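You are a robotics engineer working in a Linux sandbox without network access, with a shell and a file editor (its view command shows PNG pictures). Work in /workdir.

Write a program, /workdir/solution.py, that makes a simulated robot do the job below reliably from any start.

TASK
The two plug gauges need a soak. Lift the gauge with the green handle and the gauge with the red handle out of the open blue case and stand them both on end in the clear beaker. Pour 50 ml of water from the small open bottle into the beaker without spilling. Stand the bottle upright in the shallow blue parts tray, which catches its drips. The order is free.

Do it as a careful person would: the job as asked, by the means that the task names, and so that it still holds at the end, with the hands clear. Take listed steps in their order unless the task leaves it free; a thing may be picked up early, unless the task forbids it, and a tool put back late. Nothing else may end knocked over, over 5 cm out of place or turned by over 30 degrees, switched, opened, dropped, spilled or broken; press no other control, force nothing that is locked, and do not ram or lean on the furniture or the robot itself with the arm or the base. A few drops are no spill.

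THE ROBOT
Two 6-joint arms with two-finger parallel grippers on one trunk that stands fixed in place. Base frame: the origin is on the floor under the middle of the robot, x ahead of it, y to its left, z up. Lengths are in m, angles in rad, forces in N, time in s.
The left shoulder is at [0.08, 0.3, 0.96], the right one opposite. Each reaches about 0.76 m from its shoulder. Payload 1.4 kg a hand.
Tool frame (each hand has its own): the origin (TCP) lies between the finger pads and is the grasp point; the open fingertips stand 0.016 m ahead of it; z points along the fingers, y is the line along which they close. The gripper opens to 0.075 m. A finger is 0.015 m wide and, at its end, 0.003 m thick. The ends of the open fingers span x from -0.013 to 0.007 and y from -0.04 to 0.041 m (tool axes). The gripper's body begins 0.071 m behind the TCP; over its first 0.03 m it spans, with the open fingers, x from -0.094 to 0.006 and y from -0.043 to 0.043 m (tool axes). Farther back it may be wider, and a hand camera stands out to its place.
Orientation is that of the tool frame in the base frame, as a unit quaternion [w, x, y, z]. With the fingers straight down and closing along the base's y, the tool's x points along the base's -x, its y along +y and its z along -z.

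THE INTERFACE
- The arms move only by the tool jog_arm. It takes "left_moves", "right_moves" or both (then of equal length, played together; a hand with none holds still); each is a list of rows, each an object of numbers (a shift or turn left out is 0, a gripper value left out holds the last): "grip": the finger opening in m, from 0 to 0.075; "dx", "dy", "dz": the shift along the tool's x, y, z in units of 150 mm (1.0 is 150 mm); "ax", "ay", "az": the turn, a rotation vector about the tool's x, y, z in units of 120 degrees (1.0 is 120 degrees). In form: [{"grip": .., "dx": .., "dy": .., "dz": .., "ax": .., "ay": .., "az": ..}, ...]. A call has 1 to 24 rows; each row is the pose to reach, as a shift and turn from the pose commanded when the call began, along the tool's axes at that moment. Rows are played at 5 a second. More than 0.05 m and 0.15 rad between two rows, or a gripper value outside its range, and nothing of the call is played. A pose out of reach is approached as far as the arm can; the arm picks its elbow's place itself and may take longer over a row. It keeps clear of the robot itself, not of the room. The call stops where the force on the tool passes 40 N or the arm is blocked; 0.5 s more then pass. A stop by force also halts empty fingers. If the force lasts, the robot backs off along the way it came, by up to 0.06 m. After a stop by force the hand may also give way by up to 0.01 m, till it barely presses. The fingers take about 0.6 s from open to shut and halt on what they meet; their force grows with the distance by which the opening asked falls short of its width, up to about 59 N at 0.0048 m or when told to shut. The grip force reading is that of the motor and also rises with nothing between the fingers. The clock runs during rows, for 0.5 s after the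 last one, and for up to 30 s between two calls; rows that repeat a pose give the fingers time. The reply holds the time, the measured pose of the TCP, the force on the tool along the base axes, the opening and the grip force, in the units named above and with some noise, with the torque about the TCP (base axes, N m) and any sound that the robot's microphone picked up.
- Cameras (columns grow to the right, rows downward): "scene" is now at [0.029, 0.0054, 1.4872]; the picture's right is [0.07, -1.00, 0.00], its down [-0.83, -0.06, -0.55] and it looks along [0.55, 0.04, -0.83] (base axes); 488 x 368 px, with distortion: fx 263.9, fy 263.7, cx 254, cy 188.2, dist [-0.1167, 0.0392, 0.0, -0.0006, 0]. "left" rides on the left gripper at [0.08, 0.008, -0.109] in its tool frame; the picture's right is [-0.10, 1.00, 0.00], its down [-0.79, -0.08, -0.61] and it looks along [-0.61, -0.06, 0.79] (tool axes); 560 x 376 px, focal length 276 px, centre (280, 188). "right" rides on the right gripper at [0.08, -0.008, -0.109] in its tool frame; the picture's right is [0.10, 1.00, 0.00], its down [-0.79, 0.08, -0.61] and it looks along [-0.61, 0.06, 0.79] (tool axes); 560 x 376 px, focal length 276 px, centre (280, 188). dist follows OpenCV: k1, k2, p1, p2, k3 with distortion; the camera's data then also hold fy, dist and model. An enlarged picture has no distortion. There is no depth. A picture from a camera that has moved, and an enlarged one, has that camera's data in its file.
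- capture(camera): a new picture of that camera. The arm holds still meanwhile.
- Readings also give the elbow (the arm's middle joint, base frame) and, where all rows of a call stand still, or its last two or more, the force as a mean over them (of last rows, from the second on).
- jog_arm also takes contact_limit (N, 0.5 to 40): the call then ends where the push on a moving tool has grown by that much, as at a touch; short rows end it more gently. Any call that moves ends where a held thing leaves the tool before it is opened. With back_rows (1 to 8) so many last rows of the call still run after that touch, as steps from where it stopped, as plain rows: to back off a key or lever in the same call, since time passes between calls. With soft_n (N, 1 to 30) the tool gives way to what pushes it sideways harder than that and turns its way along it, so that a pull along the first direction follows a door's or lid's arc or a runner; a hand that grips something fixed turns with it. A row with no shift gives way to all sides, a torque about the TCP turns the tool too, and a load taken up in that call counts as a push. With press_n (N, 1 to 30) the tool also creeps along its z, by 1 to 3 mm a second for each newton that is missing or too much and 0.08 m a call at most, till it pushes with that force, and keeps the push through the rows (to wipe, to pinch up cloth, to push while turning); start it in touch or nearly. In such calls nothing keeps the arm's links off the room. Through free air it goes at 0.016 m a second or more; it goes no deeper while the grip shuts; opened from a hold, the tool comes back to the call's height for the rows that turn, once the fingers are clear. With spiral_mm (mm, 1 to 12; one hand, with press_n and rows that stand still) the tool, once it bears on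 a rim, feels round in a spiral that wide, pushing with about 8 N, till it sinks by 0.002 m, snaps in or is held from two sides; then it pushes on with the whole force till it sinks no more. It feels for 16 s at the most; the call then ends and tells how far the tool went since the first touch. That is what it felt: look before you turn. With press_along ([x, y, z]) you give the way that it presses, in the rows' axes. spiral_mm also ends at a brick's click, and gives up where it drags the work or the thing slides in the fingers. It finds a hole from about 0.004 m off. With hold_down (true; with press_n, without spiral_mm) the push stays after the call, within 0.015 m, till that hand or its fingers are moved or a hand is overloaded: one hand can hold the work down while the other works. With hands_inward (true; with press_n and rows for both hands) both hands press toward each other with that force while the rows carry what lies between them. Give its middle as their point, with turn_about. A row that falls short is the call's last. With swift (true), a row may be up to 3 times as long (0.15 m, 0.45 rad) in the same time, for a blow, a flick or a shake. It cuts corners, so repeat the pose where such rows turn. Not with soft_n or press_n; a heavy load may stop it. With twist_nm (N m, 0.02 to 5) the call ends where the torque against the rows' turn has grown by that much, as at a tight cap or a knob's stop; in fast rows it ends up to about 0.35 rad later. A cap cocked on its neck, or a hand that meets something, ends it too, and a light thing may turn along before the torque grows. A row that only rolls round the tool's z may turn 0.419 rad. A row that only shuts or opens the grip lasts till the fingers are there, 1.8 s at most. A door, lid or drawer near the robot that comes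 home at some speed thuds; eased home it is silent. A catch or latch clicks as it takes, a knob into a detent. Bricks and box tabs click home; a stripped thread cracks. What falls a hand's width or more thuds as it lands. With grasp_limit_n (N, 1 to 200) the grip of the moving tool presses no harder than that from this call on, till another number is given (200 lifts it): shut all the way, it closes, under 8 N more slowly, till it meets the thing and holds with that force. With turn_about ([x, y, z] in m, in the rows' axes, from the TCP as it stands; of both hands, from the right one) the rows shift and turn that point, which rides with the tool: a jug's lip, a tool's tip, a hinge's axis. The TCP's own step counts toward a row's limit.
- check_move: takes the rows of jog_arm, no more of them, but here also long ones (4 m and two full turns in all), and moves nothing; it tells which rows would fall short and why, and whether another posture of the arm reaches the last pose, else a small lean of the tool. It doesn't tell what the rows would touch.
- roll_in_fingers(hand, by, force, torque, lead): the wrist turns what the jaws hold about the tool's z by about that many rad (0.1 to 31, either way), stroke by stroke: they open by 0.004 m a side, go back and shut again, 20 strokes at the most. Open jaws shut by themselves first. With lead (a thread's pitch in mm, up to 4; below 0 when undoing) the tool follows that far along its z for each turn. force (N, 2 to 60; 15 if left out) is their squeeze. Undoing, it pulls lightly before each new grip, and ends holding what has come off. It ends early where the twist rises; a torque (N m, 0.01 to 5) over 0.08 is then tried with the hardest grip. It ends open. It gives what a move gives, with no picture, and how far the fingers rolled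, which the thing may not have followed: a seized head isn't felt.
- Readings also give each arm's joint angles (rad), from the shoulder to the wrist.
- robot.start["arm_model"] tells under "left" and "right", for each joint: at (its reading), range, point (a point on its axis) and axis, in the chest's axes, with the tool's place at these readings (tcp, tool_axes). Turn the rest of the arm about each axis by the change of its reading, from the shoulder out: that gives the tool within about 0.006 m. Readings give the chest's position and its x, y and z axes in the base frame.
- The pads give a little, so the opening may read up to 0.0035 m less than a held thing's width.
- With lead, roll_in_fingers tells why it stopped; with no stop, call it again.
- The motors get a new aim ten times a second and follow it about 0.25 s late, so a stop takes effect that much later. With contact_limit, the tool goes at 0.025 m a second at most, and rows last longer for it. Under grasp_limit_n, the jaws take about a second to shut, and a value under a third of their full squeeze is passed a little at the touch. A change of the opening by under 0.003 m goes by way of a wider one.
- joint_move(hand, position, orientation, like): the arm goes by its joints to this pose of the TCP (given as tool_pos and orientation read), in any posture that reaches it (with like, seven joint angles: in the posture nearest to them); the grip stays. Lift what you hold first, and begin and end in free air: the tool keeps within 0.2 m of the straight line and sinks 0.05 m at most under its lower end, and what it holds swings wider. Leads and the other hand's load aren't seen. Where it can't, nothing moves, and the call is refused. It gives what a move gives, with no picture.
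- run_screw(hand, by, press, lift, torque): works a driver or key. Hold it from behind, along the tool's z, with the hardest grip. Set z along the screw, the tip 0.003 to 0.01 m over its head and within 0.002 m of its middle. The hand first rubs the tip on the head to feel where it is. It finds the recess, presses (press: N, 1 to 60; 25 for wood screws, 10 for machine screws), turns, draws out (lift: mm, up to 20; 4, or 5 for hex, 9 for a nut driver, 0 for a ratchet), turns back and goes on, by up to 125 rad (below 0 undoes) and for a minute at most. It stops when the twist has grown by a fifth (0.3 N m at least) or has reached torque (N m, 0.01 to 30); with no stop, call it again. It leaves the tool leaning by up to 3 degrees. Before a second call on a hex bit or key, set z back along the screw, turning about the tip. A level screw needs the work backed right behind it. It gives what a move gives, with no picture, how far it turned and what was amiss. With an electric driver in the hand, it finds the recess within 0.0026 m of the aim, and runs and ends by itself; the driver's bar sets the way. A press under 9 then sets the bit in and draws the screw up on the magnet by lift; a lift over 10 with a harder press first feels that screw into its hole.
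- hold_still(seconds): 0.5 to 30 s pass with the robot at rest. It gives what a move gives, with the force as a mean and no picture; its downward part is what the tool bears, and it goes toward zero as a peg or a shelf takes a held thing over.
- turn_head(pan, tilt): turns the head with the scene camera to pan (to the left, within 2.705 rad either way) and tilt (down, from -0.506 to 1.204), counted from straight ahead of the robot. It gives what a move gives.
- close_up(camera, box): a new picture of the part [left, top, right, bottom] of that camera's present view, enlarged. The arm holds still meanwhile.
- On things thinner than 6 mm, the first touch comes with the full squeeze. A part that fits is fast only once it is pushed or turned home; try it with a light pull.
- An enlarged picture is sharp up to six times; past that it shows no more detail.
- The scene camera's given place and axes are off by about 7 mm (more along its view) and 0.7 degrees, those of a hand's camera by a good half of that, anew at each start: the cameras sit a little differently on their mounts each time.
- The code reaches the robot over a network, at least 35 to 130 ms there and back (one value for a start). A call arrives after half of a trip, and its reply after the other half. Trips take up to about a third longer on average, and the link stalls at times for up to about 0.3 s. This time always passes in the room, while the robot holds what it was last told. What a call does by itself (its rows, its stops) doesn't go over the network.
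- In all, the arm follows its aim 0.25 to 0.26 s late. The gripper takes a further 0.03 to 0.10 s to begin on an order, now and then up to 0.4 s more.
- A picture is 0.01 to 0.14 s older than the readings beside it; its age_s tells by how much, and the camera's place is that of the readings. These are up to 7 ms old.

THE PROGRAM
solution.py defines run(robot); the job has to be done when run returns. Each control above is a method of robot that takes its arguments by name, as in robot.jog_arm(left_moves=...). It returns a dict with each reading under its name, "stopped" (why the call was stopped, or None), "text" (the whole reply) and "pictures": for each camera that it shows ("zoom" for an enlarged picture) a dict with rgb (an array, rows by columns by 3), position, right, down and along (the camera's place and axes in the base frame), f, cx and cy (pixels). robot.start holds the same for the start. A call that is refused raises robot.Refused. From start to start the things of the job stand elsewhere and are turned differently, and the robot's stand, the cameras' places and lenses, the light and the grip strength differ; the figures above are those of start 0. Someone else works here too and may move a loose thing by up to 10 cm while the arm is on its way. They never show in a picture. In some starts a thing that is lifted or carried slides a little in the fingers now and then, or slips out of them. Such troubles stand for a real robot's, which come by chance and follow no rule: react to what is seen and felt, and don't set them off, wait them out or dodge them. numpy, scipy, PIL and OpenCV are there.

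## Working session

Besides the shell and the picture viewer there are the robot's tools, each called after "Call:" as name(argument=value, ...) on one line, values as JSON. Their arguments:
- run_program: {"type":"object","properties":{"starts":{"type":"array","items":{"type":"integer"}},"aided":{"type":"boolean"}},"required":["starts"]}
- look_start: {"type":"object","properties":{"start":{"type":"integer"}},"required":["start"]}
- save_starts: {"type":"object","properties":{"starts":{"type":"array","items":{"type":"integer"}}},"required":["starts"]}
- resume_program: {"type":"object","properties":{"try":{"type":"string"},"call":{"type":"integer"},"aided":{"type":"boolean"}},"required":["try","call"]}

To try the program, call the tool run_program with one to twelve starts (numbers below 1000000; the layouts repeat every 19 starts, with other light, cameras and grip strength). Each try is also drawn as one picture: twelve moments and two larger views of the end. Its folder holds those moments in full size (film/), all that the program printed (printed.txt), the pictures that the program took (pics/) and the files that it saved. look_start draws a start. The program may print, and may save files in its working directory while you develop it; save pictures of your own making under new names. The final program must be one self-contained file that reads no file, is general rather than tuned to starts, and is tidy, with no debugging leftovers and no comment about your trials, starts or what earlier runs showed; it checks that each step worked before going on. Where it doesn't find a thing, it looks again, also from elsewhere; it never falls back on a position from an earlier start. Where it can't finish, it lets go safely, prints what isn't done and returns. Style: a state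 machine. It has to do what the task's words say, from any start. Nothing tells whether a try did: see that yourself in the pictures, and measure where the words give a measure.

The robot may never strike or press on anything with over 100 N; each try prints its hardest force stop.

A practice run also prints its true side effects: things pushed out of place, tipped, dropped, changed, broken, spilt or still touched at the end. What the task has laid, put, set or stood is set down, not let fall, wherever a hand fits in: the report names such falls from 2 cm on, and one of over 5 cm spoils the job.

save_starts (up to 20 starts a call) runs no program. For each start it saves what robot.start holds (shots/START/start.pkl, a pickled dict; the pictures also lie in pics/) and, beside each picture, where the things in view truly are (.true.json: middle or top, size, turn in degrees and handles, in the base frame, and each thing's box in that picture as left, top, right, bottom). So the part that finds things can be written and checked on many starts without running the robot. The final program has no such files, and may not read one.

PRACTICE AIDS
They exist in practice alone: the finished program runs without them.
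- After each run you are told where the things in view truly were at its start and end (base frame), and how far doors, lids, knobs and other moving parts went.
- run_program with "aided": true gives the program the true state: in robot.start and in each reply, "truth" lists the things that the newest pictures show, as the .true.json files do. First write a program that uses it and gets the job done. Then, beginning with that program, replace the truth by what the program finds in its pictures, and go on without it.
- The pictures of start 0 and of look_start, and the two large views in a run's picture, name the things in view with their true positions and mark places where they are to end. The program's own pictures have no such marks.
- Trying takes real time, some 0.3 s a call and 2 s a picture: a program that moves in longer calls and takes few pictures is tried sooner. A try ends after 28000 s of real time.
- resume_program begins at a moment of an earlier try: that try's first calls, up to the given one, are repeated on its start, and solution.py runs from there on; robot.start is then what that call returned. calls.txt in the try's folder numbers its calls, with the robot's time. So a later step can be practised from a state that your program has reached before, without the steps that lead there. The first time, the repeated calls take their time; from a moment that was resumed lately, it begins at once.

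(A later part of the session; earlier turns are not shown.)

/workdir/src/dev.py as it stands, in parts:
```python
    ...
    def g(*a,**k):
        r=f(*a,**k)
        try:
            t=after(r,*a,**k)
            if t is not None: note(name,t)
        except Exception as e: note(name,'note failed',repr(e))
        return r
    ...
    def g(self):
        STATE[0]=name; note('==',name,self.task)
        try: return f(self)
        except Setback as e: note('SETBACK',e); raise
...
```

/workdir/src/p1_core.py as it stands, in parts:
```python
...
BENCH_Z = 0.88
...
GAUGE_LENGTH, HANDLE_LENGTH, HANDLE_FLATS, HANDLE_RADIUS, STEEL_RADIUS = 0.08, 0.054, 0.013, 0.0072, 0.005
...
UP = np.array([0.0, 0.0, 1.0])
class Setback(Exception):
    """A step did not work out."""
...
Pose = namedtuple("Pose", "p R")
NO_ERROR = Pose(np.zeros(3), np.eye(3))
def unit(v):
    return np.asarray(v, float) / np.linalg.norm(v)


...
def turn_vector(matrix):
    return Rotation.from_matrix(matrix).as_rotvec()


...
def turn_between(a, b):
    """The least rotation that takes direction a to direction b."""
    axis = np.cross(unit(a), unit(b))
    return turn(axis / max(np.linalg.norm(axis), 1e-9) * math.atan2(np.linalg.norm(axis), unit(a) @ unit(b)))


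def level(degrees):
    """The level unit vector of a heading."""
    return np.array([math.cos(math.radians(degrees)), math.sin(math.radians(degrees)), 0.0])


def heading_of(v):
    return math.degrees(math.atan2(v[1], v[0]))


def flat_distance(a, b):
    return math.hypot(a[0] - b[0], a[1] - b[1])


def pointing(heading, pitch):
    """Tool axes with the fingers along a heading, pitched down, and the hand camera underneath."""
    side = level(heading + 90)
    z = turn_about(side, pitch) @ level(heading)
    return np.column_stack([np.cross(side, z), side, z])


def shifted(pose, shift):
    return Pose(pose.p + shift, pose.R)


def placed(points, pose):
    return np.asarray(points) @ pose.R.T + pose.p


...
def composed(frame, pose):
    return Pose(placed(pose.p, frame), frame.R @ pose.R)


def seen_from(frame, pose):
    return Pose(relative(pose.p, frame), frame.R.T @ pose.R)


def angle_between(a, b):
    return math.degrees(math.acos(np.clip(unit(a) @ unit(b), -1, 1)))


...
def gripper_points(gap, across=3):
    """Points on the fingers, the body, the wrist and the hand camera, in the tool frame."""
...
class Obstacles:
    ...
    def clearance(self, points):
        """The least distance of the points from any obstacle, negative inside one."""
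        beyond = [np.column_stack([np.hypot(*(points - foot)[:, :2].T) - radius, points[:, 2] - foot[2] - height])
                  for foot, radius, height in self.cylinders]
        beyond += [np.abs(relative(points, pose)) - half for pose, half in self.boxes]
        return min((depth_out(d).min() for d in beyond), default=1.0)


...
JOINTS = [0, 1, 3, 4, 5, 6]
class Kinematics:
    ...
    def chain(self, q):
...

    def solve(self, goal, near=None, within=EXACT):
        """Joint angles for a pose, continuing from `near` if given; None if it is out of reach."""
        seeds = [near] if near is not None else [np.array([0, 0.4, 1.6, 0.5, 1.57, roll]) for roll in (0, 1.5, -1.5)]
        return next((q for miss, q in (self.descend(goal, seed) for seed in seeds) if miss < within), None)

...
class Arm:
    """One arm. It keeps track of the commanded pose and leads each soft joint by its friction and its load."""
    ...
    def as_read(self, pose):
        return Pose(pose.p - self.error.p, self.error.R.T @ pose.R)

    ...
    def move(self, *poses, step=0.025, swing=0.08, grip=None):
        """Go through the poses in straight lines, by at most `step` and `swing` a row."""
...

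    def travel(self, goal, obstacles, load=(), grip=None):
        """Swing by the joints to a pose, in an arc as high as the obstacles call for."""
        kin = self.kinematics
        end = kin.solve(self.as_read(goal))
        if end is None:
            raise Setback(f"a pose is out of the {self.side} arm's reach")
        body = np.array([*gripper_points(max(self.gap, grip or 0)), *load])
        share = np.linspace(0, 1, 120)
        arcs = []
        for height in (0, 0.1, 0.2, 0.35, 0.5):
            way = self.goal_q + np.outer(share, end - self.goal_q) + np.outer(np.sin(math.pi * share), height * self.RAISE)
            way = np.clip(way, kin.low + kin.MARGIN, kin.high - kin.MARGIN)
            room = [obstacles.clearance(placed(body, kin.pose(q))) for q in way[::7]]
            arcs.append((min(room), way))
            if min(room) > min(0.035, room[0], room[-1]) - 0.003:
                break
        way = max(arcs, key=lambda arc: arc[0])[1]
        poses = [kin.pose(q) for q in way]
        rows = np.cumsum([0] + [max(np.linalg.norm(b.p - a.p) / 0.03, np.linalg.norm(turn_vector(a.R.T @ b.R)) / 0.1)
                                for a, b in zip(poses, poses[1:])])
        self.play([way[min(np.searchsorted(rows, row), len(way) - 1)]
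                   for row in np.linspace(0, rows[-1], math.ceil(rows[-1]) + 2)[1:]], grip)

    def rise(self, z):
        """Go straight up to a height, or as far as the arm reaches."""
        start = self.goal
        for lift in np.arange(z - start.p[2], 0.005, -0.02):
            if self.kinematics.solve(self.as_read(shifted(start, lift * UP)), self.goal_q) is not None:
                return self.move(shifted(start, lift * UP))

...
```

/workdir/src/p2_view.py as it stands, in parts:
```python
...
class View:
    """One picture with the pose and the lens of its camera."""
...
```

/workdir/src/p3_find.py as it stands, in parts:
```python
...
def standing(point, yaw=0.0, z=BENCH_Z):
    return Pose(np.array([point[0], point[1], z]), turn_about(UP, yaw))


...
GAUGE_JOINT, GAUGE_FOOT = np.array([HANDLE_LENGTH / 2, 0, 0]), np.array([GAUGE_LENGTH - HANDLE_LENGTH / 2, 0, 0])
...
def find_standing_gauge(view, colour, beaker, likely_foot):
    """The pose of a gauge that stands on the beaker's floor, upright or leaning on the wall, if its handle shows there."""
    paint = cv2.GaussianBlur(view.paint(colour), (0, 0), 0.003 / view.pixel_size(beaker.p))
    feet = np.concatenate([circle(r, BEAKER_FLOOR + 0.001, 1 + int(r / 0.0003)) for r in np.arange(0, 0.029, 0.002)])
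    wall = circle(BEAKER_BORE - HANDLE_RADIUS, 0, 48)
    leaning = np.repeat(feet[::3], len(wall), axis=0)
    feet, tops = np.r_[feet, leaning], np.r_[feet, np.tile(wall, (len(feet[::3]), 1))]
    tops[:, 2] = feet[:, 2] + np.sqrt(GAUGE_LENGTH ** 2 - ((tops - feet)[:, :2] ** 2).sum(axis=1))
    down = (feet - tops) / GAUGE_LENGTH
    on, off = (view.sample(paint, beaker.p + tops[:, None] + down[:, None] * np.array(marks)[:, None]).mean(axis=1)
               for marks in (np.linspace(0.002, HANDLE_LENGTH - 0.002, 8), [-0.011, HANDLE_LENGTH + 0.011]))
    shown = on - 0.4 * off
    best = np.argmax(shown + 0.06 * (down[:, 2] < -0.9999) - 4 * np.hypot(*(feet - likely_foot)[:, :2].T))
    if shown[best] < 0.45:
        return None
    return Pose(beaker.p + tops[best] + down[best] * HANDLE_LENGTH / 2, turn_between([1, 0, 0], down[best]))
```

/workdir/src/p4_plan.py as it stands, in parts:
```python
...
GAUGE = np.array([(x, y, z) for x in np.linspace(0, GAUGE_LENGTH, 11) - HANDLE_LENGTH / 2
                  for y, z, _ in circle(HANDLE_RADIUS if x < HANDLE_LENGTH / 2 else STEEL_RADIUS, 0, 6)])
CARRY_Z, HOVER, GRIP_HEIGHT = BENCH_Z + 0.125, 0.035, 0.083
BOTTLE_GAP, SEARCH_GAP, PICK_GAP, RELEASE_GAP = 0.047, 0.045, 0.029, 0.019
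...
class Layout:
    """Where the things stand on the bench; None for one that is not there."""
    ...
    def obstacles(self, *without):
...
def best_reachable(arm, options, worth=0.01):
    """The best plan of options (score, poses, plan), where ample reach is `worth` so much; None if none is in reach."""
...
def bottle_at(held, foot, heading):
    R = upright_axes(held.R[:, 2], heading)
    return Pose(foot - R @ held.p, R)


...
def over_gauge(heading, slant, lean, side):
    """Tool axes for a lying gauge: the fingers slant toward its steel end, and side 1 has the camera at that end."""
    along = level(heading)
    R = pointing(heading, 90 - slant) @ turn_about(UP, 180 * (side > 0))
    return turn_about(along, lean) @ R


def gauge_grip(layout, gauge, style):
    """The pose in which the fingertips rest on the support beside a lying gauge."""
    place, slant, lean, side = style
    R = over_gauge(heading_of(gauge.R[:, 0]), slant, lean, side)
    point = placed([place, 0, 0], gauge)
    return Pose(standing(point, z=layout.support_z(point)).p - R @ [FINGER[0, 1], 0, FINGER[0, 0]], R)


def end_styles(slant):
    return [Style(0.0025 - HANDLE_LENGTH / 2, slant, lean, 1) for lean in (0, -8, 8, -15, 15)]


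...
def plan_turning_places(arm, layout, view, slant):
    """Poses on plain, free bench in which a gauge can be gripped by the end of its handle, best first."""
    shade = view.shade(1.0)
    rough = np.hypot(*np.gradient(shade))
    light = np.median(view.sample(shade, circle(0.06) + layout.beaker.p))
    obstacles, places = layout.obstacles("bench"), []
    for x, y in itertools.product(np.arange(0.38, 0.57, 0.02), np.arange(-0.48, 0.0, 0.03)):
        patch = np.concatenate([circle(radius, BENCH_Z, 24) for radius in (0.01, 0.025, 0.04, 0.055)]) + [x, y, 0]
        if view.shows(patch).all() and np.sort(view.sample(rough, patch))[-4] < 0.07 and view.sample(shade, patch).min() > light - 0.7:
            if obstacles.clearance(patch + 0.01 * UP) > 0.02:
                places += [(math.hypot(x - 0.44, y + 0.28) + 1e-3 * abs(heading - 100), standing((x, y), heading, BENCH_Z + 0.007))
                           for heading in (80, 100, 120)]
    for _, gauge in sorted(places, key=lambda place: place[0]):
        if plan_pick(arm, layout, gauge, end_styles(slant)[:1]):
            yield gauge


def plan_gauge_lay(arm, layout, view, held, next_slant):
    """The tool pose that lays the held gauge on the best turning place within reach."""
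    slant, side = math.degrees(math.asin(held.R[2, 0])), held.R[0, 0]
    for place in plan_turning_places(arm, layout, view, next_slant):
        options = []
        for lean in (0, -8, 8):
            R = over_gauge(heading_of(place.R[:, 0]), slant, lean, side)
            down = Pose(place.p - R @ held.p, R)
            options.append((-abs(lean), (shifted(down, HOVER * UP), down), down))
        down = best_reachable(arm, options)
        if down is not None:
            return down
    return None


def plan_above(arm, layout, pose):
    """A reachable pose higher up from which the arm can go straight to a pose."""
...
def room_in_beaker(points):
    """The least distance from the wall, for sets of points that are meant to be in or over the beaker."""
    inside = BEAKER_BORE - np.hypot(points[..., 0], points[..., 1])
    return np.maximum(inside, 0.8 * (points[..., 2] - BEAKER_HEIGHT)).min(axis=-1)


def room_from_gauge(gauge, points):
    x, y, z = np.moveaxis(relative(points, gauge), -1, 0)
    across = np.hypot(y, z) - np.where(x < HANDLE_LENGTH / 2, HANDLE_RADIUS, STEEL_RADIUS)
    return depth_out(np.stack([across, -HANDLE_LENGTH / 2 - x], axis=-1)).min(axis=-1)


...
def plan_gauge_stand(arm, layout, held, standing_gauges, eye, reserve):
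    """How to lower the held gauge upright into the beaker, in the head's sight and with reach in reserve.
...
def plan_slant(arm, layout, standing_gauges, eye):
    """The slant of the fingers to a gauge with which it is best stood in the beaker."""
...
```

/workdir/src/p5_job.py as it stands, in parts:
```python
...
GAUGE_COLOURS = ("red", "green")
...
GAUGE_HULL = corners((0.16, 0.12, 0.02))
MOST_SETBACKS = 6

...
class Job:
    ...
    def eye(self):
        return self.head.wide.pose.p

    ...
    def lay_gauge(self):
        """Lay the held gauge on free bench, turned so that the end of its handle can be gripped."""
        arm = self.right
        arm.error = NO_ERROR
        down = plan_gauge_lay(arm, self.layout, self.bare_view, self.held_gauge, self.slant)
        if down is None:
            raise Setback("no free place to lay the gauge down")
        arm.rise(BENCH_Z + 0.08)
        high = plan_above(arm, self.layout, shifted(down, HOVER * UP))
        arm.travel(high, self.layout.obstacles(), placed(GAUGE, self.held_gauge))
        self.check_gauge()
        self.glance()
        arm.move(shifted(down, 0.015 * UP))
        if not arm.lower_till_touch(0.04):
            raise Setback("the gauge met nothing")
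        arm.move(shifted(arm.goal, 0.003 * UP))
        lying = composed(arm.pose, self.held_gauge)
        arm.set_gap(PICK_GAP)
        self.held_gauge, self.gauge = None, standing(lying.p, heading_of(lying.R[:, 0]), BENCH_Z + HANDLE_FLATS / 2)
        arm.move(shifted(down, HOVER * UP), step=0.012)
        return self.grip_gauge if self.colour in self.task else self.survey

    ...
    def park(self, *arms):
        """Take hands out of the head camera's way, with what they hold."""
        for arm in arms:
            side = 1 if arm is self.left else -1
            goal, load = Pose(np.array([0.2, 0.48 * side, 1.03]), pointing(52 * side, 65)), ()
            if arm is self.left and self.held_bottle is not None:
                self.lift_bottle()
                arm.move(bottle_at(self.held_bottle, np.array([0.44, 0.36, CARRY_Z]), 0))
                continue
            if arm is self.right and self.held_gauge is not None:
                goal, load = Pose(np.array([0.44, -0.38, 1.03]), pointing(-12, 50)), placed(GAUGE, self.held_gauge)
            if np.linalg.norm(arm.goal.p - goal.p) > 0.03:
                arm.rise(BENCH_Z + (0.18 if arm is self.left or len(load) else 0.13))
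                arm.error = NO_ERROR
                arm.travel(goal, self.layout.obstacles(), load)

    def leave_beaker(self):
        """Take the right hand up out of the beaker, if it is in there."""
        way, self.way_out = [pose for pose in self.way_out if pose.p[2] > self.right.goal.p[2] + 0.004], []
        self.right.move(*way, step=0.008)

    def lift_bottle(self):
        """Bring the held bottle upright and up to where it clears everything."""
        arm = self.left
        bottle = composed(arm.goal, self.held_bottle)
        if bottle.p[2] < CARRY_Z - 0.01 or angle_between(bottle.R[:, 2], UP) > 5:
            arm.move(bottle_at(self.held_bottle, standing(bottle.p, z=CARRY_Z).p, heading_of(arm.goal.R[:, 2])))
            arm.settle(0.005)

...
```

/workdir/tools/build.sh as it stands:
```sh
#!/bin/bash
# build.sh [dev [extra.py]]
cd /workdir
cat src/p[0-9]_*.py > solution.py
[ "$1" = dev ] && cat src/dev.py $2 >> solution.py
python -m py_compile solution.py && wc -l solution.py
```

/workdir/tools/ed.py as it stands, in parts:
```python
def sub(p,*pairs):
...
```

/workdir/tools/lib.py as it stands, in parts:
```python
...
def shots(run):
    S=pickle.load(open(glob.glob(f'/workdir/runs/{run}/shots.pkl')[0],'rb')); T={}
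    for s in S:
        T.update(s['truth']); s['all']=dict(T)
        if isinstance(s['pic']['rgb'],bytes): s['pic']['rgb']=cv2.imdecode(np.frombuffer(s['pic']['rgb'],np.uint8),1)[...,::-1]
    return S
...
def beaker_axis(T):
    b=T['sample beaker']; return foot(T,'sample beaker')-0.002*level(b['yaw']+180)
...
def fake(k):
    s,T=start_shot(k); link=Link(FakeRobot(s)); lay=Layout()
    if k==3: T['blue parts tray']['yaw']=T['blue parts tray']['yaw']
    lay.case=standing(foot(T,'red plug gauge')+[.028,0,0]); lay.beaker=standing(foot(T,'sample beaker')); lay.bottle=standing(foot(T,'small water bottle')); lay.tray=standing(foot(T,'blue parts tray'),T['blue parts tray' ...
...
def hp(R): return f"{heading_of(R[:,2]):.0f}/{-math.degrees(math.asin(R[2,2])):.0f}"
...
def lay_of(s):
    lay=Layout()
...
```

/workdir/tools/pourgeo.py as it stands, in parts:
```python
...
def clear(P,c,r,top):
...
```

```bash
cd /workdir; cp -r src /tmp/src_026; cat > /tmp/e1.py <<'E'
exec(open('/workdir/tools/ed.py').read())
sub('p1_core',
('''    def solve(self, goal, near=None, within=EXACT):''',
'''    def steer(self, point, q):
        """A posture changed in its shoulder and elbow alone, so that the tool comes to a point."""
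        for _ in range(4):
            pose, axes, points = self.chain(q)
            jacobian = np.cross(axes, pose.p - points).T * [1, 1, 1, 0, 0, 0]
            step = jacobian.T @ np.linalg.solve(jacobian @ jacobian.T + 1e-4 * np.eye(3), point - pose.p)
            q = np.clip(q + step, self.low + self.MARGIN, self.high - self.MARGIN)
        return q

    def solve(self, goal, near=None, within=EXACT):'''),
(('    def travel(self, goal','    def rise(self'),
'''    def arcs(self, end):
        """Ever higher swings by the joints to a posture."""
        kin, share = self.kinematics, np.linspace(0, 1, 120)
        for height in (0, 0.1, 0.2, 0.35, 0.5):
            way = self.goal_q + np.outer(share, end - self.goal_q) + np.outer(np.sin(math.pi * share), height * self.RAISE)
            yield np.clip(way, kin.low + kin.MARGIN, kin.high - kin.MARGIN)

    def low_ways(self, end, span):
        """Ever higher ways to a posture on which the tool stays over the straight line, and covers it in a span of the time."""
        kin, swing = self.kinematics, next(self.arcs(end))
        start, goal, share = kin.pose(self.goal_q).p, kin.pose(end).p, np.linspace(0, 1, len(swing))
        for slope in (1, 0.85, 0.7, 0.4):
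            spans = span, span, (0, slope) if goal[2] > start[2] else (1 - slope, 1)
            points = np.column_stack([np.interp(share, *axis) for axis in zip(spans, zip(start, goal))])
            yield [kin.steer(point, q) for point, q in zip(points, swing)]

    def travel(self, goal, obstacles, load=(), grip=None, span=(0, 1)):
        """Go by the joints to a pose, as high as the obstacles call for. A load goes slowly, and straight if it can."""
        kin = self.kinematics
        end = kin.solve(self.as_read(goal))
        if end is None:
            raise Setback(f"a pose is out of the {self.side} arm's reach")
        body, tried = np.array([*gripper_points(max(self.gap, grip or 0)), *load]), []
        for way in itertools.chain(self.low_ways(end, span) if len(load) else (), self.arcs(end)):
            room = [obstacles.clearance(placed(body, kin.pose(q))) for q in (*way[::4], end)]
            tried.append((min(room), way))
            if min(room) > min(0.022 if len(load) else 0.035, room[0], room[-1]) - 0.003:
                break
        way = max(tried, key=lambda option: option[0])[1]
        poses, step = [kin.pose(q) for q in way], 0.02 if len(load) else 0.03
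        rows = np.cumsum([0] + [max(np.linalg.norm(b.p - a.p) / step, np.linalg.norm(turn_vector(a.R.T @ b.R)) / 0.1)
                                for a, b in zip(poses, poses[1:])])
        self.play([way[min(np.searchsorted(rows, row), len(way) - 1)]
                   for row in np.linspace(0, rows[-1], math.ceil(rows[-1]) + 2)[1:]], grip)

'''))
sub('p4_plan',
('''                places += [(math.hypot(x - 0.44, y + 0.28) + 1e-3 * abs(heading - 100), standing((x, y), heading, BENCH_Z + 0.007))
                           for heading in (80, 100, 120)]''',
'''                cost = 2 * abs(x - 0.5) + abs(y + 0.3)
                places += [(cost + 1e-3 * heading, standing((x, y), heading, BENCH_Z + 0.007)) for heading in (70, 85, 100)]'''),
('"""Poses on plain, free bench in which a gauge can be gripped by the end of its handle, best first."""',
 '"""Poses on plain, free bench, far from its edge first, in which a gauge can be gripped by the end of its handle."""'),
('''        for lean in (0, -8, 8):
            R = over_gauge(heading_of(place.R[:, 0]), slant, lean, side)
            down = Pose(place.p - R @ held.p, R)
            options.append((-abs(lean), (shifted(down, HOVER * UP), down), down))
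        down = best_reachable(arm, options)''',
'''        for lean in (0, -8, 8, -16):
            R = over_gauge(heading_of(place.R[:, 0]), slant, lean, side)
            down = Pose(place.p - R @ held.p, R)
            options.append((-5e-4 * abs(lean), (Pose(standing(down.p, z=GAUGE_CARRY_Z).p, R), down), down))
        down = best_reachable(arm, options)'''),
('CARRY_Z, HOVER, GRIP_HEIGHT = BENCH_Z + 0.125, 0.035, 0.083','CARRY_Z, GAUGE_CARRY_Z, HOVER, GRIP_HEIGHT = BENCH_Z + 0.125, BENCH_Z + 0.072, 0.035, 0.083'))
sub('p5_job',
('''        arm.rise(BENCH_Z + 0.08)
        high = plan_above(arm, self.layout, shifted(down, HOVER * UP))
        arm.travel(high, self.layout.obstacles(), placed(GAUGE, self.held_gauge))
''','''        self.take_gauge_to(Pose(standing(down.p, z=GAUGE_CARRY_Z).p, down.R), (0, 0.35))
'''),
('''        arm.rise(BENCH_Z + 0.08)
        arm.travel(plan.high, self.layout.obstacles(), placed(GAUGE, self.held_gauge))
''','''        self.take_gauge_to(plan.high, (0.55, 1))
'''),
(('            goal, load = Pose(np.array([0.2, 0.48','    def leave_beaker'),
'''            goal = Pose(np.array([0.2, 0.48 * side, 1.03]), pointing(52 * side, 65))
            if arm is self.left and self.held_bottle is not None:
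                self.lift_bottle()
                arm.move(bottle_at(self.held_bottle, np.array([0.44, 0.36, CARRY_Z]), 0))
            elif arm is self.right and self.held_gauge is not None:
                if arm.goal.p[1] > -0.37:
                    arm.error = NO_ERROR
                    self.take_gauge_to(Pose(np.array([0.5, -0.4, 1.0]), pointing(-12, 50)), (0, 0.6))
            elif np.linalg.norm(arm.goal.p - goal.p) > 0.03:
                arm.rise(BENCH_Z + (0.18 if arm is self.left else 0.13))
                arm.error = NO_ERROR
                arm.travel(goal, self.layout.obstacles())

    def take_gauge_to(self, pose, span):
        """Carry the held gauge low over the middle of the bench; the span says when it shifts while the wrist turns."""
        self.right.rise(GAUGE_CARRY_Z)
        self.right.travel(pose, self.layout.obstacles(), placed(GAUGE, self.held_gauge), span=span)

'''),
('MOST_SETBACKS = 6','MOST_SETBACKS = 9'))
E
python3 /tmp/e1.py; cat tools/ed.py; cat > /tmp/a5.py <<'E'
exec(open('/workdir/tools/lib.py').read())
rec=[]
def play(self,postures,grip=None):
    for q in postures: rec.append(q); self.goal_q=q
Arm.play=play
def show(A,held,lay,every=4):
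    body=np.r_[gripper_points(.014),placed(GAUGE,held)]; ob=lay.obstacles()
    P=[A.kinematics.pose(q) for q in rec]
    mid=np.array([placed([.013,0,0],composed(p,held)) for p in P]); low=[placed(GAUGE,composed(p,held))[:,2].min()-BENCH_Z for p in P]
    st=max(np.linalg.norm(a.p-b.p) for a,b in zip(P,P[1:])); rt=max(np.linalg.norm(turn_vector(a.R.T@b.R)) for a,b in zip(P,P[1:]))
    print('   rows',len(rec),'x',mid[:,0].min().round(3),mid[:,0].max().round(3),'room',round(1000*min(ob.clearance(placed(body,p)) for p in P)),'step',round(st,3),round(rt,2),'low',[round(1000*l) for l in low[::every]],'y',[round(100*l) for l in mid[::every,1]]); rec.clear()
st,T,L,A,_=fake(7)
for run in sys.argv[1:]:
    S=shots(run)
    for i,s in enumerate(S):
        if s['tag']=='grip_gauge' and s['hg'] is not None:
            lay=lay_of(s); held=Pose(*s['hg']); A.goal_q=np.array(s['read']['right_joint angles'])[JOINTS]
            by_end=abs(placed([-HANDLE_LENGTH/2,0,0],held)[0])<0.014; t=time.time()
            if by_end:
                plan=plan_gauge_stand(A,lay,held,[],np.array([.03,0,1.487]),0.004); A.rise(GAUGE_CARRY_Z); A.travel(plan.high,lay.obstacles(),placed(GAUGE,held),span=(0.55,1)); print(run,i,'to beaker',f'{time.time()-t:.1f}s'); show(A,held,lay)
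                A.travel(Pose(np.array([0.5,-0.4,1.0]),pointing(-12,50)),lay.obstacles(),placed(GAUGE,held),span=(0,0.6)); show(A,held,lay)
            else:
                view=View([x for x in S[:i] if x['cam']=='scene' and not x['zoom'] and x['tag']=='seek_gauge'][-1]['pic'])
                down=plan_gauge_lay(A,lay,view,held,34); A.rise(GAUGE_CARRY_Z)
                A.travel(Pose(standing(down.p,z=GAUGE_CARRY_Z).p,down.R),lay.obstacles(),placed(GAUGE,held),span=(0,0.35)); g=composed(down,held)
                print(run,i,'lay',g.p.round(3),round(heading_of(g.R[:,0])),hp(down.R),f'{time.time()-t:.1f}s'); show(A,held,lay)
E
python3 /tmp/a5.py 026_start7 026_start13 026_start30
```

```text
def sub(p,*pairs):
    p='/workdir/src/'+p+'.py'; s=open(p).read()
    for a,b in pairs:
        if isinstance(a,tuple):
            i=s.index(a[0]); j=s.index(a[1],i) if a[1] else len(s); s=s[:i]+b+s[j:]
        else:
            assert a in s,a; s=s.replace(a,b)
    open(p,'w').write(s)
026_start7 72 lay [ 0.5   -0.33   0.887] 70 -58/70 0.4s
   rows 31 x 0.49 0.504 room 15 step 0.023 0.11 low [56, 50, 43, 39, 38, 40, 45, 52] y [-14, -23, -30, -31, -31, -31, -32, -32]
026_start7 150 lay [ 0.5   -0.33   0.887] 70 -77/76 0.5s
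   rows 33 x 0.504 0.538 room 22 step 0.023 0.11 low [55, 52, 49, 46, 45, 46, 48, 52, 56] y [-14, -22, -30, -33, -33, -32, -32, -32, -32]
026_start7 154 to beaker 0.9s
   rows 35 x 0.435 0.533 room 26 step 0.021 0.11 low [57, 70, 77, 83, 91, 99, 110, 121, 121] y [-29, -29, -29, -30, -28, -21, -14, -7, 0]
   rows 25 x 0.496 0.532 room 21 step 0.024 0.09 low [119, 109, 100, 91, 82, 73, 36] y [1, -6, -14, -22, -29, -37, -40]
026_start7 171 lay [ 0.5   -0.33   0.887] 70 -58/70 1.5s
   rows 28 x 0.474 0.504 room 13 step 0.008 0.11 low [56, 64, 68, 69, 67, 64, 60] y [-14, -16, -19, -22, -25, -28, -30]
026_start7 175 to beaker 0.8s
   rows 35 x 0.438 0.533 room 26 step 0.021 0.12 low [57, 70, 77, 83, 91, 100, 111, 121, 121] y [-29, -29, -30, -30, -28, -21, -14, -7, 0]
   rows 25 x 0.496 0.532 room 21 step 0.024 0.09 low [119, 109, 100, 91, 82, 73, 36] y [1, -6, -14, -22, -29, -37, -40]
026_start7 199 lay [ 0.5   -0.33   0.887] 70 -77/76 0.6s
   rows 23 x 0.504 0.526 room 35 step 0.006 0.1 low [57, 56, 55, 55, 56, 57] y [-26, -28, -31, -32, -32, -32]
026_start7 203 to beaker 1.0s
   rows 36 x 0.438 0.533 room 26 step 0.021 0.11 low [57, 70, 77, 82, 91, 98, 109, 121, 121] y [-30, -30, -30, -31, -29, -23, -16, -8, -2]
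   rows 25 x 0.496 0.532 room 21 step 0.024 0.09 low [119, 109, 100, 91, 82, 73, 36] y [1, -6, -14, -22, -29, -37, -40]
026_start13 66 lay [ 0.5   -0.3    0.887] 70 -58/70 0.7s
   rows 33 x 0.494 0.504 room 14 step 0.021 0.11 low [56, 52, 45, 40, 38, 39, 42, 49, 56] y [-10, -17, -25, -28, -28, -28, -28, -29, -29]
026_start13 70 to beaker 0.8s
   rows 37 x 0.435 0.619 room 19 step 0.024 0.11 low [56, 69, 75, 79, 83, 87, 93, 101, 110, 122] y [-26, -26, -27, -27, -22, -16, -10, -2, 4, 11]
   rows 30 x 0.489 0.614 room 22 step 0.022 0.09 low [119, 110, 103, 96, 88, 81, 74, 52] y [9, 1, -6, -13, -21, -28, -36, -40]
026_start13 100 lay [ 0.5   -0.3    0.887] 70 -20/82 0.6s
   rows 35 x 0.504 0.544 room 24 step 0.02 0.11 low [56, 53, 51, 50, 49, 50, 51, 53, 55] y [-10, -18, -25, -31, -30, -30, -29, -29, -29]
026_start13 104 to beaker 1.2s
   rows 37 x 0.436 0.62 room 25 step 0.024 0.11 low [36, 51, 61, 72, 84, 93, 105, 117, 119, 122] y [-26, -26, -26, -27, -23, -17, -9, -3, 4, 11]
   rows 29 x 0.491 0.615 room 21 step 0.022 0.1 low [119, 110, 101, 94, 86, 79, 72, 40] y [9, 1, -7, -14, -22, -30, -37, -40]
026_start30 69 lay [ 0.5   -0.33   0.887] 70 -20/82 0.5s
   rows 32 x 0.493 0.504 room 26 step 0.019 0.11 low [55, 55, 52, 50, 49, 49, 51, 54] y [-15, -23, -30, -31, -31, -31, -32, -32]
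026_start30 73 to beaker 0.5s
   rows 34 x 0.426 0.543 room 19 step 0.021 0.11 low [57, 68, 73, 79, 84, 91, 98, 108, 120] y [-32, -32, -33, -34, -29, -22, -16, -8, -1]
   rows 23 x 0.496 0.54 room 22 step 0.022 0.05 low [120, 110, 99, 90, 80, 70] y [-2, -10, -17, -25, -32, -40]
026_start30 100 lay [ 0.5   -0.33   0.887] 70 -20/82 0.4s
   rows 32 x 0.502 0.544 room 24 step 0.02 0.11 low [56, 53, 51, 49, 49, 49, 51, 54] y [-15, -22, -30, -31, -31, -31, -32, -32]
026_start30 104 to beaker 0.4s
   rows 34 x 0.432 0.543 room 19 step 0.021 0.11 low [57, 68, 73, 79, 84, 90, 98, 108, 120] y [-32, -32, -33, -33, -28, -22, -15, -8, -1]
   rows 23 x 0.496 0.54 room 22 step 0.022 0.05 low [120, 110, 99, 90, 80, 70] y [-2, -10, -17, -25, -32, -40]
```

```bash
cd /workdir; cat > /tmp/e1.py <<'E'
exec(open('/workdir/tools/ed.py').read())
sub('p1_core',
('''        for slope in (1, 0.85, 0.7, 0.4):
''','''        for slope, hump in ((1, 0), (0.85, 0), (0.7, 0.012), (0.6, 0.025), (0.4, 0.04)):
'''),
('''            yield [kin.steer(point, q)''','''            points[:, 2] += np.interp(share, (0, 0.08, 0.7, 1), (0, hump, hump, 0))
            yield [kin.steer(point, q)'''))
sub('p3_find',
('''    best = np.argmax(shown + 0.06 * (down[:, 2] < -0.9999) - 4 * np.hypot(*(feet - likely_foot)[:, :2].T))
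''','''    slid = np.hypot(*(feet + tops)[:, :2].T) + 0.005  # a leaning gauge's foot tends to slide to the opposite wall
    odds = np.where(down[:, 2] < -0.9999, 0.015 - np.hypot(*(feet - likely_foot)[:, :2].T), -slid / 2)
    best = np.argmax(shown + 4 * odds)
'''))
E
python3 /tmp/e1.py; python3 /tmp/a5.py 026_start7 026_start13 026_start30 | grep -A1 "lay\|beaker" | grep rows | cut -c1-150
cat > /tmp/a6.py <<'E'
exec(open('/workdir/tools/lib.py').read())
for run in sorted(glob.glob('/workdir/runs/0[12]*_*')):
    run=os.path.basename(run)
    if int(run[:3])<19: continue
    try: S=shots(run)
    except Exception: continue
    seen=set()
    for i,s in enumerate(S):
        if s['tag']=='survey' and s['zoom'] and s['cam']=='scene' and (i+1==len(S) or S[i+1]['tag']!='survey'):
            lay=lay_of(s); v=View(s['pic'])
            if lay.beaker is None: continue
            for c in GAUGE_COLOURS:
                t=s['all'].get(c+' plug gauge'); ax=beaker_axis(s['all'])
                if t is None or flat_distance(t['centre'],ax)>0.035 or t['centre'][2]>0.93: continue
                key=(c,tuple(t['centre']))
                if key in seen: continue
                seen.add(key)
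                lf=np.array([.011,.009,0]) if t['centre'][2]<0.9235 else np.array(t['centre'])-ax
                r=find_standing_gauge(v,c,lay.beaker,lf)
                if r is None: print(run,i,c,'NONE',t['centre']); continue
                e=1000*(placed([.013,0,0],r)-lay.beaker.p-(np.array(t['centre'])-ax))
                if t['centre'][2]<0.9235 or np.abs(e).max()>4 or r.R[2,0]>-.999: print(run,i,c,'z',t['centre'][2],'err',e.round(0),'lean',round(angle_between(r.R[:,0],-UP)),'foot',(1000*(placed(GAUGE_FOOT,r)-lay.beaker.p)).round(0)[:2])
E
python3 /tmp/a6.py
```

```text
   rows 31 x 0.49 0.504 room 15 step 0.023 0.11 low [56, 50, 43, 39, 38, 40, 45, 52] y [-14, -23, -30, -31, -31, -31, -32, -32]
   rows 33 x 0.504 0.538 room 22 step 0.023 0.11 low [55, 52, 49, 46, 45, 46, 48, 52, 56] y [-14, -22, -30, -33, -33, -32, -32, -32, -32]
   rows 35 x 0.435 0.533 room 26 step 0.021 0.11 low [57, 70, 77, 83, 91, 99, 110, 121, 121] y [-29, -29, -29, -30, -28, -21, -14, -7, 0]
   rows 30 x 0.493 0.504 room 13 step 0.021 0.1 low [56, 60, 53, 49, 49, 51, 53, 56] y [-14, -21, -29, -31, -31, -31, -32, -32]
   rows 35 x 0.438 0.533 room 26 step 0.021 0.12 low [57, 70, 77, 83, 91, 100, 111, 121, 121] y [-29, -29, -30, -30, -28, -21, -14, -7, 0]
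   rows 23 x 0.504 0.526 room 35 step 0.006 0.1 low [57, 56, 55, 55, 56, 57] y [-26, -28, -31, -32, -32, -32]
   rows 36 x 0.438 0.533 room 26 step 0.021 0.11 low [57, 70, 77, 82, 91, 98, 109, 121, 121] y [-30, -30, -30, -31, -29, -23, -16, -8, -2]
   rows 33 x 0.494 0.504 room 14 step 0.021 0.11 low [56, 52, 45, 40, 38, 39, 42, 49, 56] y [-10, -17, -25, -28, -28, -28, -28, -29, -29]
   rows 37 x 0.435 0.619 room 19 step 0.024 0.11 low [56, 69, 75, 79, 83, 87, 93, 101, 110, 122] y [-26, -26, -27, -27, -22, -16, -10, -2, 4, 11]
   rows 35 x 0.504 0.544 room 24 step 0.02 0.11 low [56, 53, 51, 50, 49, 50, 51, 53, 55] y [-10, -18, -25, -31, -30, -30, -29, -29, -29]
   rows 37 x 0.436 0.62 room 25 step 0.024 0.11 low [36, 51, 61, 72, 84, 93, 105, 117, 119, 122] y [-26, -26, -26, -27, -23, -17, -9, -3, 4, 11]
   rows 32 x 0.493 0.504 room 26 step 0.019 0.11 low [55, 55, 52, 50, 49, 49, 51, 54] y [-15, -23, -30, -31, -31, -31, -32, -32]
   rows 34 x 0.426 0.543 room 19 step 0.021 0.11 low [57, 68, 73, 79, 84, 91, 98, 108, 120] y [-32, -32, -33, -34, -29, -22, -16, -8, -1]
   rows 32 x 0.502 0.544 room 24 step 0.02 0.11 low [56, 53, 51, 49, 49, 49, 51, 54] y [-15, -22, -30, -31, -31, -31, -32, -32]
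   rows 34 x 0.432 0.543 room 19 step 0.021 0.11 low [57, 68, 73, 79, 84, 90, 98, 108, 120] y [-32, -32, -33, -33, -28, -22, -15, -8, -1]
021_start1 83 green z 0.924 err [ 5.  1. -0.] lean 0 foot [ 4. -2.]
022_start4 121 red z 0.924 err [-6. -0. -0.] lean 0 foot [ 5. 13.]
022_start4 211 green z 0.924 err [-6.  2. -0.] lean 0 foot [-14.   1.]
022_start7 156 red z 0.918 err [-0.  2. -3.] lean 39 foot [ 3. 26.]
026_start27 127 red z 0.924 err [ 5.  3. -0.] lean 0 foot [ 9. 18.]
026_start27 186 green z 0.924 err [ 5.  1. -0.] lean 0 foot [10. -2.]
026_start30 95 red z 0.917 err [-2.  1. -1.] lean 37 foot [21. -7.]
026_start30 126 green z 0.921 err [ 3.  0. -2.] lean 28 foot [ 12. -25.]
026_start7 225 green z 0.917 err [-3.  5. -1.] lean 36 foot [18. 12.]
```

```bash
cd /workdir; cat > /tmp/a7.py <<'E'
exec(open('/workdir/tools/lib.py').read())
eye=np.array([.03,0,1.487])
for k in (0,4,13,2):
    st,T,L,A,lay=fake(k); lay.bottle=standing(lay.tray.p); out=[]
    for a in range(0,360,30):
        top=0.0258*level(a); ft=-0.026*level(a)+0.004*UP; top=top+UP*(0.004+math.sqrt(.08**2-.0518**2)); d=unit(ft-top)
        other=Pose(lay.beaker.p+top+d*HANDLE_LENGTH/2,turn_between([1,0,0],d))
        sl=plan_slant(A,lay,[other],eye)
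        gauge=standing((0,0),z=BENCH_Z+0.007); h=seen_from(gauge_grip(Layout(),gauge,end_styles(sl)[0]),gauge)
        r=plan_gauge_stand(A,lay,h,[other],eye,0.004)
        if r is None: out.append('None'); continue
        dd=r.way_down[-1]; P=placed(np.r_[gripper_points(.019)[gripper_points(.019)[:,2]>-.06],placed(GAUGE,h)],dd)
        f=1000*(placed(GAUGE_FOOT,composed(dd,h))-lay.beaker.p)
        out.append(f'{a}: s{sl} wall {1000*room_in_beaker(P-lay.beaker.p):.1f} g {1000*room_from_gauge(other,P):.1f} {f.round(0)}')
    print(k,lay.beaker.p); print('\n'.join('   '+o for o in out))
E
python3 /tmp/a7.py
```

```text
0 [ 0.528 -0.005  0.88 ]
   0: s34 wall 2.9 g 3.0 [ 5. 16. 12.]
   30: s34 wall 2.9 g 2.8 [-4. 16. 12.]
   60: s34 wall 3.2 g 2.8 [15. -6. 16.]
   90: s34 wall 2.9 g 3.6 [16.  3. 12.]
   120: s34 wall 5.0 g 3.7 [13. 12. 12.]
   150: s34 wall 5.0 g 5.0 [13. 12. 12.]
   180: s34 wall 5.0 g 4.8 [ 6. 17. 12.]
   210: s34 wall 2.0 g 2.7 [ 1. 17. 12.]
   240: s34 wall 2.3 g 2.7 [15. -2. 12.]
   270: s34 wall 3.6 g 3.6 [15. 10. 12.]
   300: s34 wall 5.0 g 5.7 [13. 12. 12.]
   330: s34 wall 3.6 g 4.1 [12. 14. 12.]
4 [0.61  0.029 0.88 ]
   0: s34 wall 4.4 g 5.5 [ 1. 18. 16.]
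   30: s30 wall 3.2 g 2.4 [-5. 15. 16.]
   60: s26 wall 3.2 g 3.2 [15. -5. 19.]
   90: s34 wall 4.4 g 4.4 [18.  5. 16.]
   120: s34 wall 5.0 g 4.7 [15. 10. 12.]
   150: s26 wall 5.0 g 5.2 [10. 15. 12.]
   180: s34 wall 5.3 g 5.7 [ 8. 19. 12.]
   210: s34 wall 3.5 g 3.7 [ 6. 20. 12.]
   240: s30 wall 4.2 g 3.8 [18.  1. 16.]
   270: s30 wall 4.8 g 5.6 [18.  8. 12.]
   300: s26 wall 5.0 g 5.4 [13. 13. 12.]
   330: s26 wall 5.0 g 4.8 [10. 15. 12.]
13 [0.601 0.108 0.88 ]
   0: s22 wall 3.3 g 3.6 [ 5. 16. 16.]
   30: s26 wall 2.0 g 2.0 [-2. 17. 16.]
   60: s26 wall 2.0 g 1.4 [17. -1. 16.]
   90: s22 wall 3.3 g 3.2 [16.  6. 16.]
   120: s22 wall 4.8 g 4.5 [14. 12. 16.]
   150: s22 wall 4.8 g 6.1 [11. 14. 16.]
   180: s22 wall 4.8 g 4.0 [11. 14. 16.]
   210: s26 wall 3.5 g 3.8 [ 7. 20. 16.]
   240: s26 wall 2.0 g 3.4 [17.  2. 16.]
   270: s22 wall 3.6 g 3.6 [13. 13. 16.]
   300: s22 wall 4.8 g 4.5 [11. 14. 16.]
   330: s22 wall 4.8 g 5.0 [11. 14. 16.]
2 [0.474 0.017 0.88 ]
   0: s34 wall 3.6 g 4.2 [ 3. 18. 12.]
   30: s34 wall 2.9 g 3.0 [-4. 16. 12.]
   60: s34 wall 2.0 g 2.6 [17. -4. 12.]
   90: s34 wall 2.9 g 3.3 [16.  3. 12.]
   120: s34 wall 5.3 g 4.8 [16. 12. 12.]
   150: s26 wall 5.0 g 5.3 [13. 13. 12.]
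   180: s34 wall 5.0 g 5.1 [ 6. 17. 12.]
   210: s34 wall 3.2 g 3.3 [ 6. 19. 12.]
   240: s34 wall 2.3 g 2.4 [16. -2. 12.]
   270: s30 wall 3.5 g 3.6 [16.  7. 12.]
   300: s26 wall 5.0 g 5.4 [13. 13. 12.]
   330: s34 wall 5.0 g 5.6 [ 6. 17. 12.]
```

```bash
cd /workdir; cat src/x_gauges.py; tools/build.sh dev src/x_gauges.py; python3 -c "import ast;ast.parse(open('solution.py').read())"
```

```text
def DEV(j):
    j.setbacks['pour']=j.setbacks['stand the bottle']=99
1992 solution.py
```

Call:
run_program(starts=[7,27,10,32], aided=true)

```text
start 7: the program ran to its end; ended at 282 s after 203 calls; force stops 0; side effects: none; picture: runs/027_start7/film.png
truly, at the start (base frame, m): green plug gauge middle [0.541, -0.15, 0.89], turned 180.0 degrees; sample beaker middle [0.514, 0.028, 0.927], turned -173.0 degrees; red plug gauge middle [0.491, -0.15, 0.89], turned 180.0 degrees; small water bottle middle [0.608, 0.267, 0.95], turned -166.0 degrees; parts tray top [0.435, 0.218, 0.884], turned 84.0 degrees; blue parts tray middle [0.435, 0.218, 0.889], turned 84.0 degrees; water bottle cap middle [0.45, 0.45, 0.887], turned -180.0 degrees; gauge case catch middle [0.449, -0.128, 0.905], slid to 0.022 (shut 0.0, open 0.022); blue gauge case middle [0.519, -0.15, 0.894], turned -180.0 degrees; gauge case lid middle [0.606, -0.151, 0.971], turned to 105.0 degrees (shut 0.0, open 105.0); belt speed dial middle [0.545, 0.59, 0.946], turned to 0.0 degrees (shut -90.0, open 90.0)
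truly, at the end (base frame, m): green plug gauge middle [0.505, 0.027, 0.924], turned -168.0 degrees; sample beaker middle [0.514, 0.028, 0.927], turned -173.0 degrees; red plug gauge middle [0.514, 0.041, 0.924], turned 132.0 degrees; small water bottle middle [0.608, 0.267, 0.95], turned -166.0 degrees; parts tray top [0.435, 0.218, 0.884], turned 84.0 degrees; belt emergency stop middle [0.455, 0.59, 0.961], slid to 0.0 (shut 0.0, open 0.008); water bottle cap middle [0.45, 0.45, 0.887], turned -180.0 degrees; belt speed dial middle [0.545, 0.59, 0.946], turned to 0.0 degrees (shut -90.0, open 90.0); blue parts tray middle [0.435, 0.218, 0.889], turned 84.0 degrees; right lane switch middle [0.545, 0.685, 0.943], turned to 0.0 degrees (shut -45.0, open 45.0); gauge case catch middle [0.447, -0.126, 0.905], slid to 0.022 (shut 0.0, open 0.022)
truly, parts that move: gauge case catch slides from 0 (shut) to 22 (open) mm: 22 at the start, 22 to 22 on the way, 22 at the end; gauge case lid turns from 0 (shut) to 105 (open) degrees: 105 at the start, 105 to 105 on the way, 105 at the end; belt speed dial turns from -90 (shut) to 90 (open) degrees: 0 at the start, 0 to 0 on the way, 0 at the end; right lane switch turns from -45 (shut) to 45 (open) degrees: 0 at the start, 0 to 0 on the way, 0 at the end; belt emergency stop slides from 0 (shut) to 8 (open) mm: 0 at the start, 0 to 0 on the way, 0 at the end
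0 ml are in the beaker. Not done: pour, stand the bottle.

start 27: the program ran to its end; ended at 307 s after 242 calls; force stops 0; side effects: none; picture: runs/027_start27/film.png
truly, at the start (base frame, m): green plug gauge middle [0.541, -0.1, 0.89], turned 180.0 degrees; sample beaker middle [0.43, 0.063, 0.927], turned 146.0 degrees; red plug gauge middle [0.491, -0.1, 0.89], turned 180.0 degrees; small water bottle middle [0.537, 0.193, 0.95], turned 160.0 degrees; parts tray top [0.43, 0.24, 0.884], turned -90.0 degrees; blue parts tray middle [0.43, 0.24, 0.889], turned -90.0 degrees; water bottle cap middle [0.45, 0.5, 0.887], turned -180.0 degrees; gauge case catch middle [0.449, -0.078, 0.905], slid to 0.022 (shut 0.0, open 0.022); blue gauge case middle [0.519, -0.1, 0.894], turned -180.0 degrees; gauge case lid middle [0.606, -0.101, 0.971], turned to 105.0 degrees (shut 0.0, open 105.0); belt speed dial middle [0.545, 0.64, 0.946], turned to 0.0 degrees (shut -90.0, open 90.0)
truly, at the end (base frame, m): green plug gauge middle [0.426, 0.06, 0.924], turned 61.0 degrees; sample beaker middle [0.43, 0.063, 0.927], turned 146.0 degrees; red plug gauge middle [0.44, 0.074, 0.924], turned 108.0 degrees; small water bottle middle [0.537, 0.193, 0.95], turned 160.0 degrees; parts tray top [0.43, 0.24, 0.884], turned -90.0 degrees; water bottle cap middle [0.45, 0.5, 0.887], turned -180.0 degrees; belt emergency stop middle [0.455, 0.64, 0.961], slid to 0.0 (shut 0.0, open 0.008); blue parts tray middle [0.43, 0.24, 0.889], turned -90.0 degrees; belt speed dial middle [0.545, 0.64, 0.946], turned to 0.0 degrees (shut -90.0, open 90.0); right lane switch middle [0.545, 0.735, 0.943], turned to 0.0 degrees (shut -45.0, open 45.0)
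truly, parts that move: gauge case catch slides from 0 (shut) to 22 (open) mm: 22 at the start, 22 to 22 on the way, 22 at the end; gauge case lid turns from 0 (shut) to 105 (open) degrees: 105 at the start, 105 to 105 on the way, 105 at the end; belt speed dial turns from -90 (shut) to 90 (open) degrees: 0 at the start, 0 to 0 on the way, 0 at the end; right lane switch turns from -45 (shut) to 45 (open) degrees: 0 at the start, 0 to 0 on the way, 0 at the end; belt emergency stop slides from 0 (shut) to 8 (open) mm: 0 at the start, 0 to 0 on the way, 0 at the end
Setback in 'stand the green gauge': the right arm stopped short: stopped in row 13 (right hand): the held thing left the tool; the commanded pose is now the measured one
0 ml are in the beaker. Not done: pour, stand the bottle.

start 10: the program ran to its end; ended at 295 s after 211 calls; force stops 0; side effects: none; picture: runs/027_start10/film.png
truly, at the start (base frame, m): green plug gauge middle [0.591, -0.1, 0.89], turned 180.0 degrees; sample beaker middle [0.574, 0.095, 0.927], turned -62.0 degrees; red plug gauge middle [0.541, -0.1, 0.89], turned 180.0 degrees; small water bottle middle [0.575, 0.377, 0.95], turned 160.0 degrees; parts tray top [0.465, 0.241, 0.884], turned 176.0 degrees; blue parts tray middle [0.465, 0.241, 0.889], turned 176.0 degrees; water bottle cap middle [0.5, 0.5, 0.887], turned -180.0 degrees; gauge case catch middle [0.499, -0.078, 0.905], slid to 0.022 (shut 0.0, open 0.022); blue gauge case middle [0.569, -0.1, 0.894], turned -180.0 degrees; belt emergency stop middle [0.505, 0.64, 0.961], slid to 0.0 (shut 0.0, open 0.008); gauge case lid middle [0.656, -0.101, 0.971], turned to 105.0 degrees (shut 0.0, open 105.0); belt speed dial middle [0.595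, 0.64, 0.946], turned to 0.0 degrees (shut -90.0, open 90.0)
truly, at the end (base frame, m): green plug gauge middle [0.568, 0.085, 0.924], turned 171.0 degrees; sample beaker middle [0.573, 0.095, 0.927], turned -63.0 degrees; red plug gauge middle [0.58, 0.104, 0.924], turned 172.0 degrees; small water bottle middle [0.575, 0.377, 0.95], turned 160.0 degrees; parts tray top [0.465, 0.241, 0.884], turned 176.0 degrees; water bottle cap middle [0.5, 0.5, 0.887], turned -180.0 degrees; belt emergency stop middle [0.505, 0.64, 0.961], slid to 0.0 (shut 0.0, open 0.008); blue parts tray middle [0.465, 0.241, 0.889], turned 176.0 degrees; belt speed dial middle [0.595, 0.64, 0.946], turned to 0.0 degrees (shut -90.0, open 90.0)
truly, parts that move: gauge case catch slides from 0 (shut) to 22 (open) mm: 22 at the start, 22 to 22 on the way, 22 at the end; belt emergency stop slides from 0 (shut) to 8 (open) mm: 0 at the start, 0 to 0 on the way, 0 at the end; gauge case lid turns from 0 (shut) to 105 (open) degrees: 105 at the start, 105 to 105 on the way, 105 at the end; belt speed dial turns from -90 (shut) to 90 (open) degrees: 0 at the start, 0 to 0 on the way, 0 at the end
Setback in 'stand the red gauge': the gauge is not where it was
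0 ml are in the beaker. Not done: pour, stand the bottle.

start 32: the program ran to its end; ended at 269 s after 198 calls; force stops 0; side effects: none; picture: runs/027_start32/film.png
truly, at the start (base frame, m): green plug gauge middle [0.541, -0.1, 0.89], turned 180.0 degrees; sample beaker middle [0.601, 0.108, 0.927], turned -99.0 degrees; red plug gauge middle [0.491, -0.1, 0.89], turned 180.0 degrees; small water bottle middle [0.605, 0.271, 0.95], turned -53.0 degrees; parts tray top [0.458, 0.126, 0.884], turned -163.0 degrees; blue parts tray middle [0.458, 0.126, 0.889], turned -163.0 degrees; water bottle cap middle [0.45, 0.5, 0.887], turned -180.0 degrees; gauge case catch middle [0.449, -0.078, 0.905], slid to 0.022 (shut 0.0, open 0.022); blue gauge case middle [0.519, -0.1, 0.894], turned -180.0 degrees; gauge case lid middle [0.606, -0.101, 0.971], turned to 105.0 degrees (shut 0.0, open 105.0); belt emergency stop middle [0.455, 0.64, 0.961], slid to 0.0 (shut 0.0, open 0.008); belt speed dial middle [0.545, 0.64, 0.946], turned to 0.0 degrees (shut -90.0, open 90.0)
truly, at the end (base frame, m): green plug gauge middle [0.598, 0.102, 0.924], turned 100.0 degrees; sample beaker middle [0.601, 0.108, 0.927], turned -99.0 degrees; red plug gauge middle [0.609, 0.117, 0.924], turned 111.0 degrees; small water bottle middle [0.605, 0.271, 0.95], turned -53.0 degrees; parts tray top [0.458, 0.126, 0.884], turned -163.0 degrees; water bottle cap middle [0.45, 0.5, 0.887], turned -180.0 degrees; belt emergency stop middle [0.455, 0.64, 0.961], slid to 0.0 (shut 0.0, open 0.008); belt speed dial middle [0.545, 0.64, 0.946], turned to 0.0 degrees (shut -90.0, open 90.0); right lane switch middle [0.545, 0.735, 0.943], turned to 0.0 degrees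 (shut -45.0, open 45.0)
truly, parts that move: gauge case catch slides from 0 (shut) to 22 (open) mm: 22 at the start, 22 to 22 on the way, 22 at the end; gauge case lid turns from 0 (shut) to 105 (open) degrees: 105 at the start, 105 to 105 on the way, 105 at the end; belt emergency stop slides from 0 (shut) to 8 (open) mm: 0 at the start, 0 to 0 on the way, 0 at the end; belt speed dial turns from -90 (shut) to 90 (open) degrees: 0 at the start, 0 to 0 on the way, 0 at the end; right lane switch turns from -45 (shut) to 45 (open) degrees: 0 at the start, 0 to 0 on the way, 0 at the end
0 ml are in the beaker. Not done: pour, stand the bottle.
```

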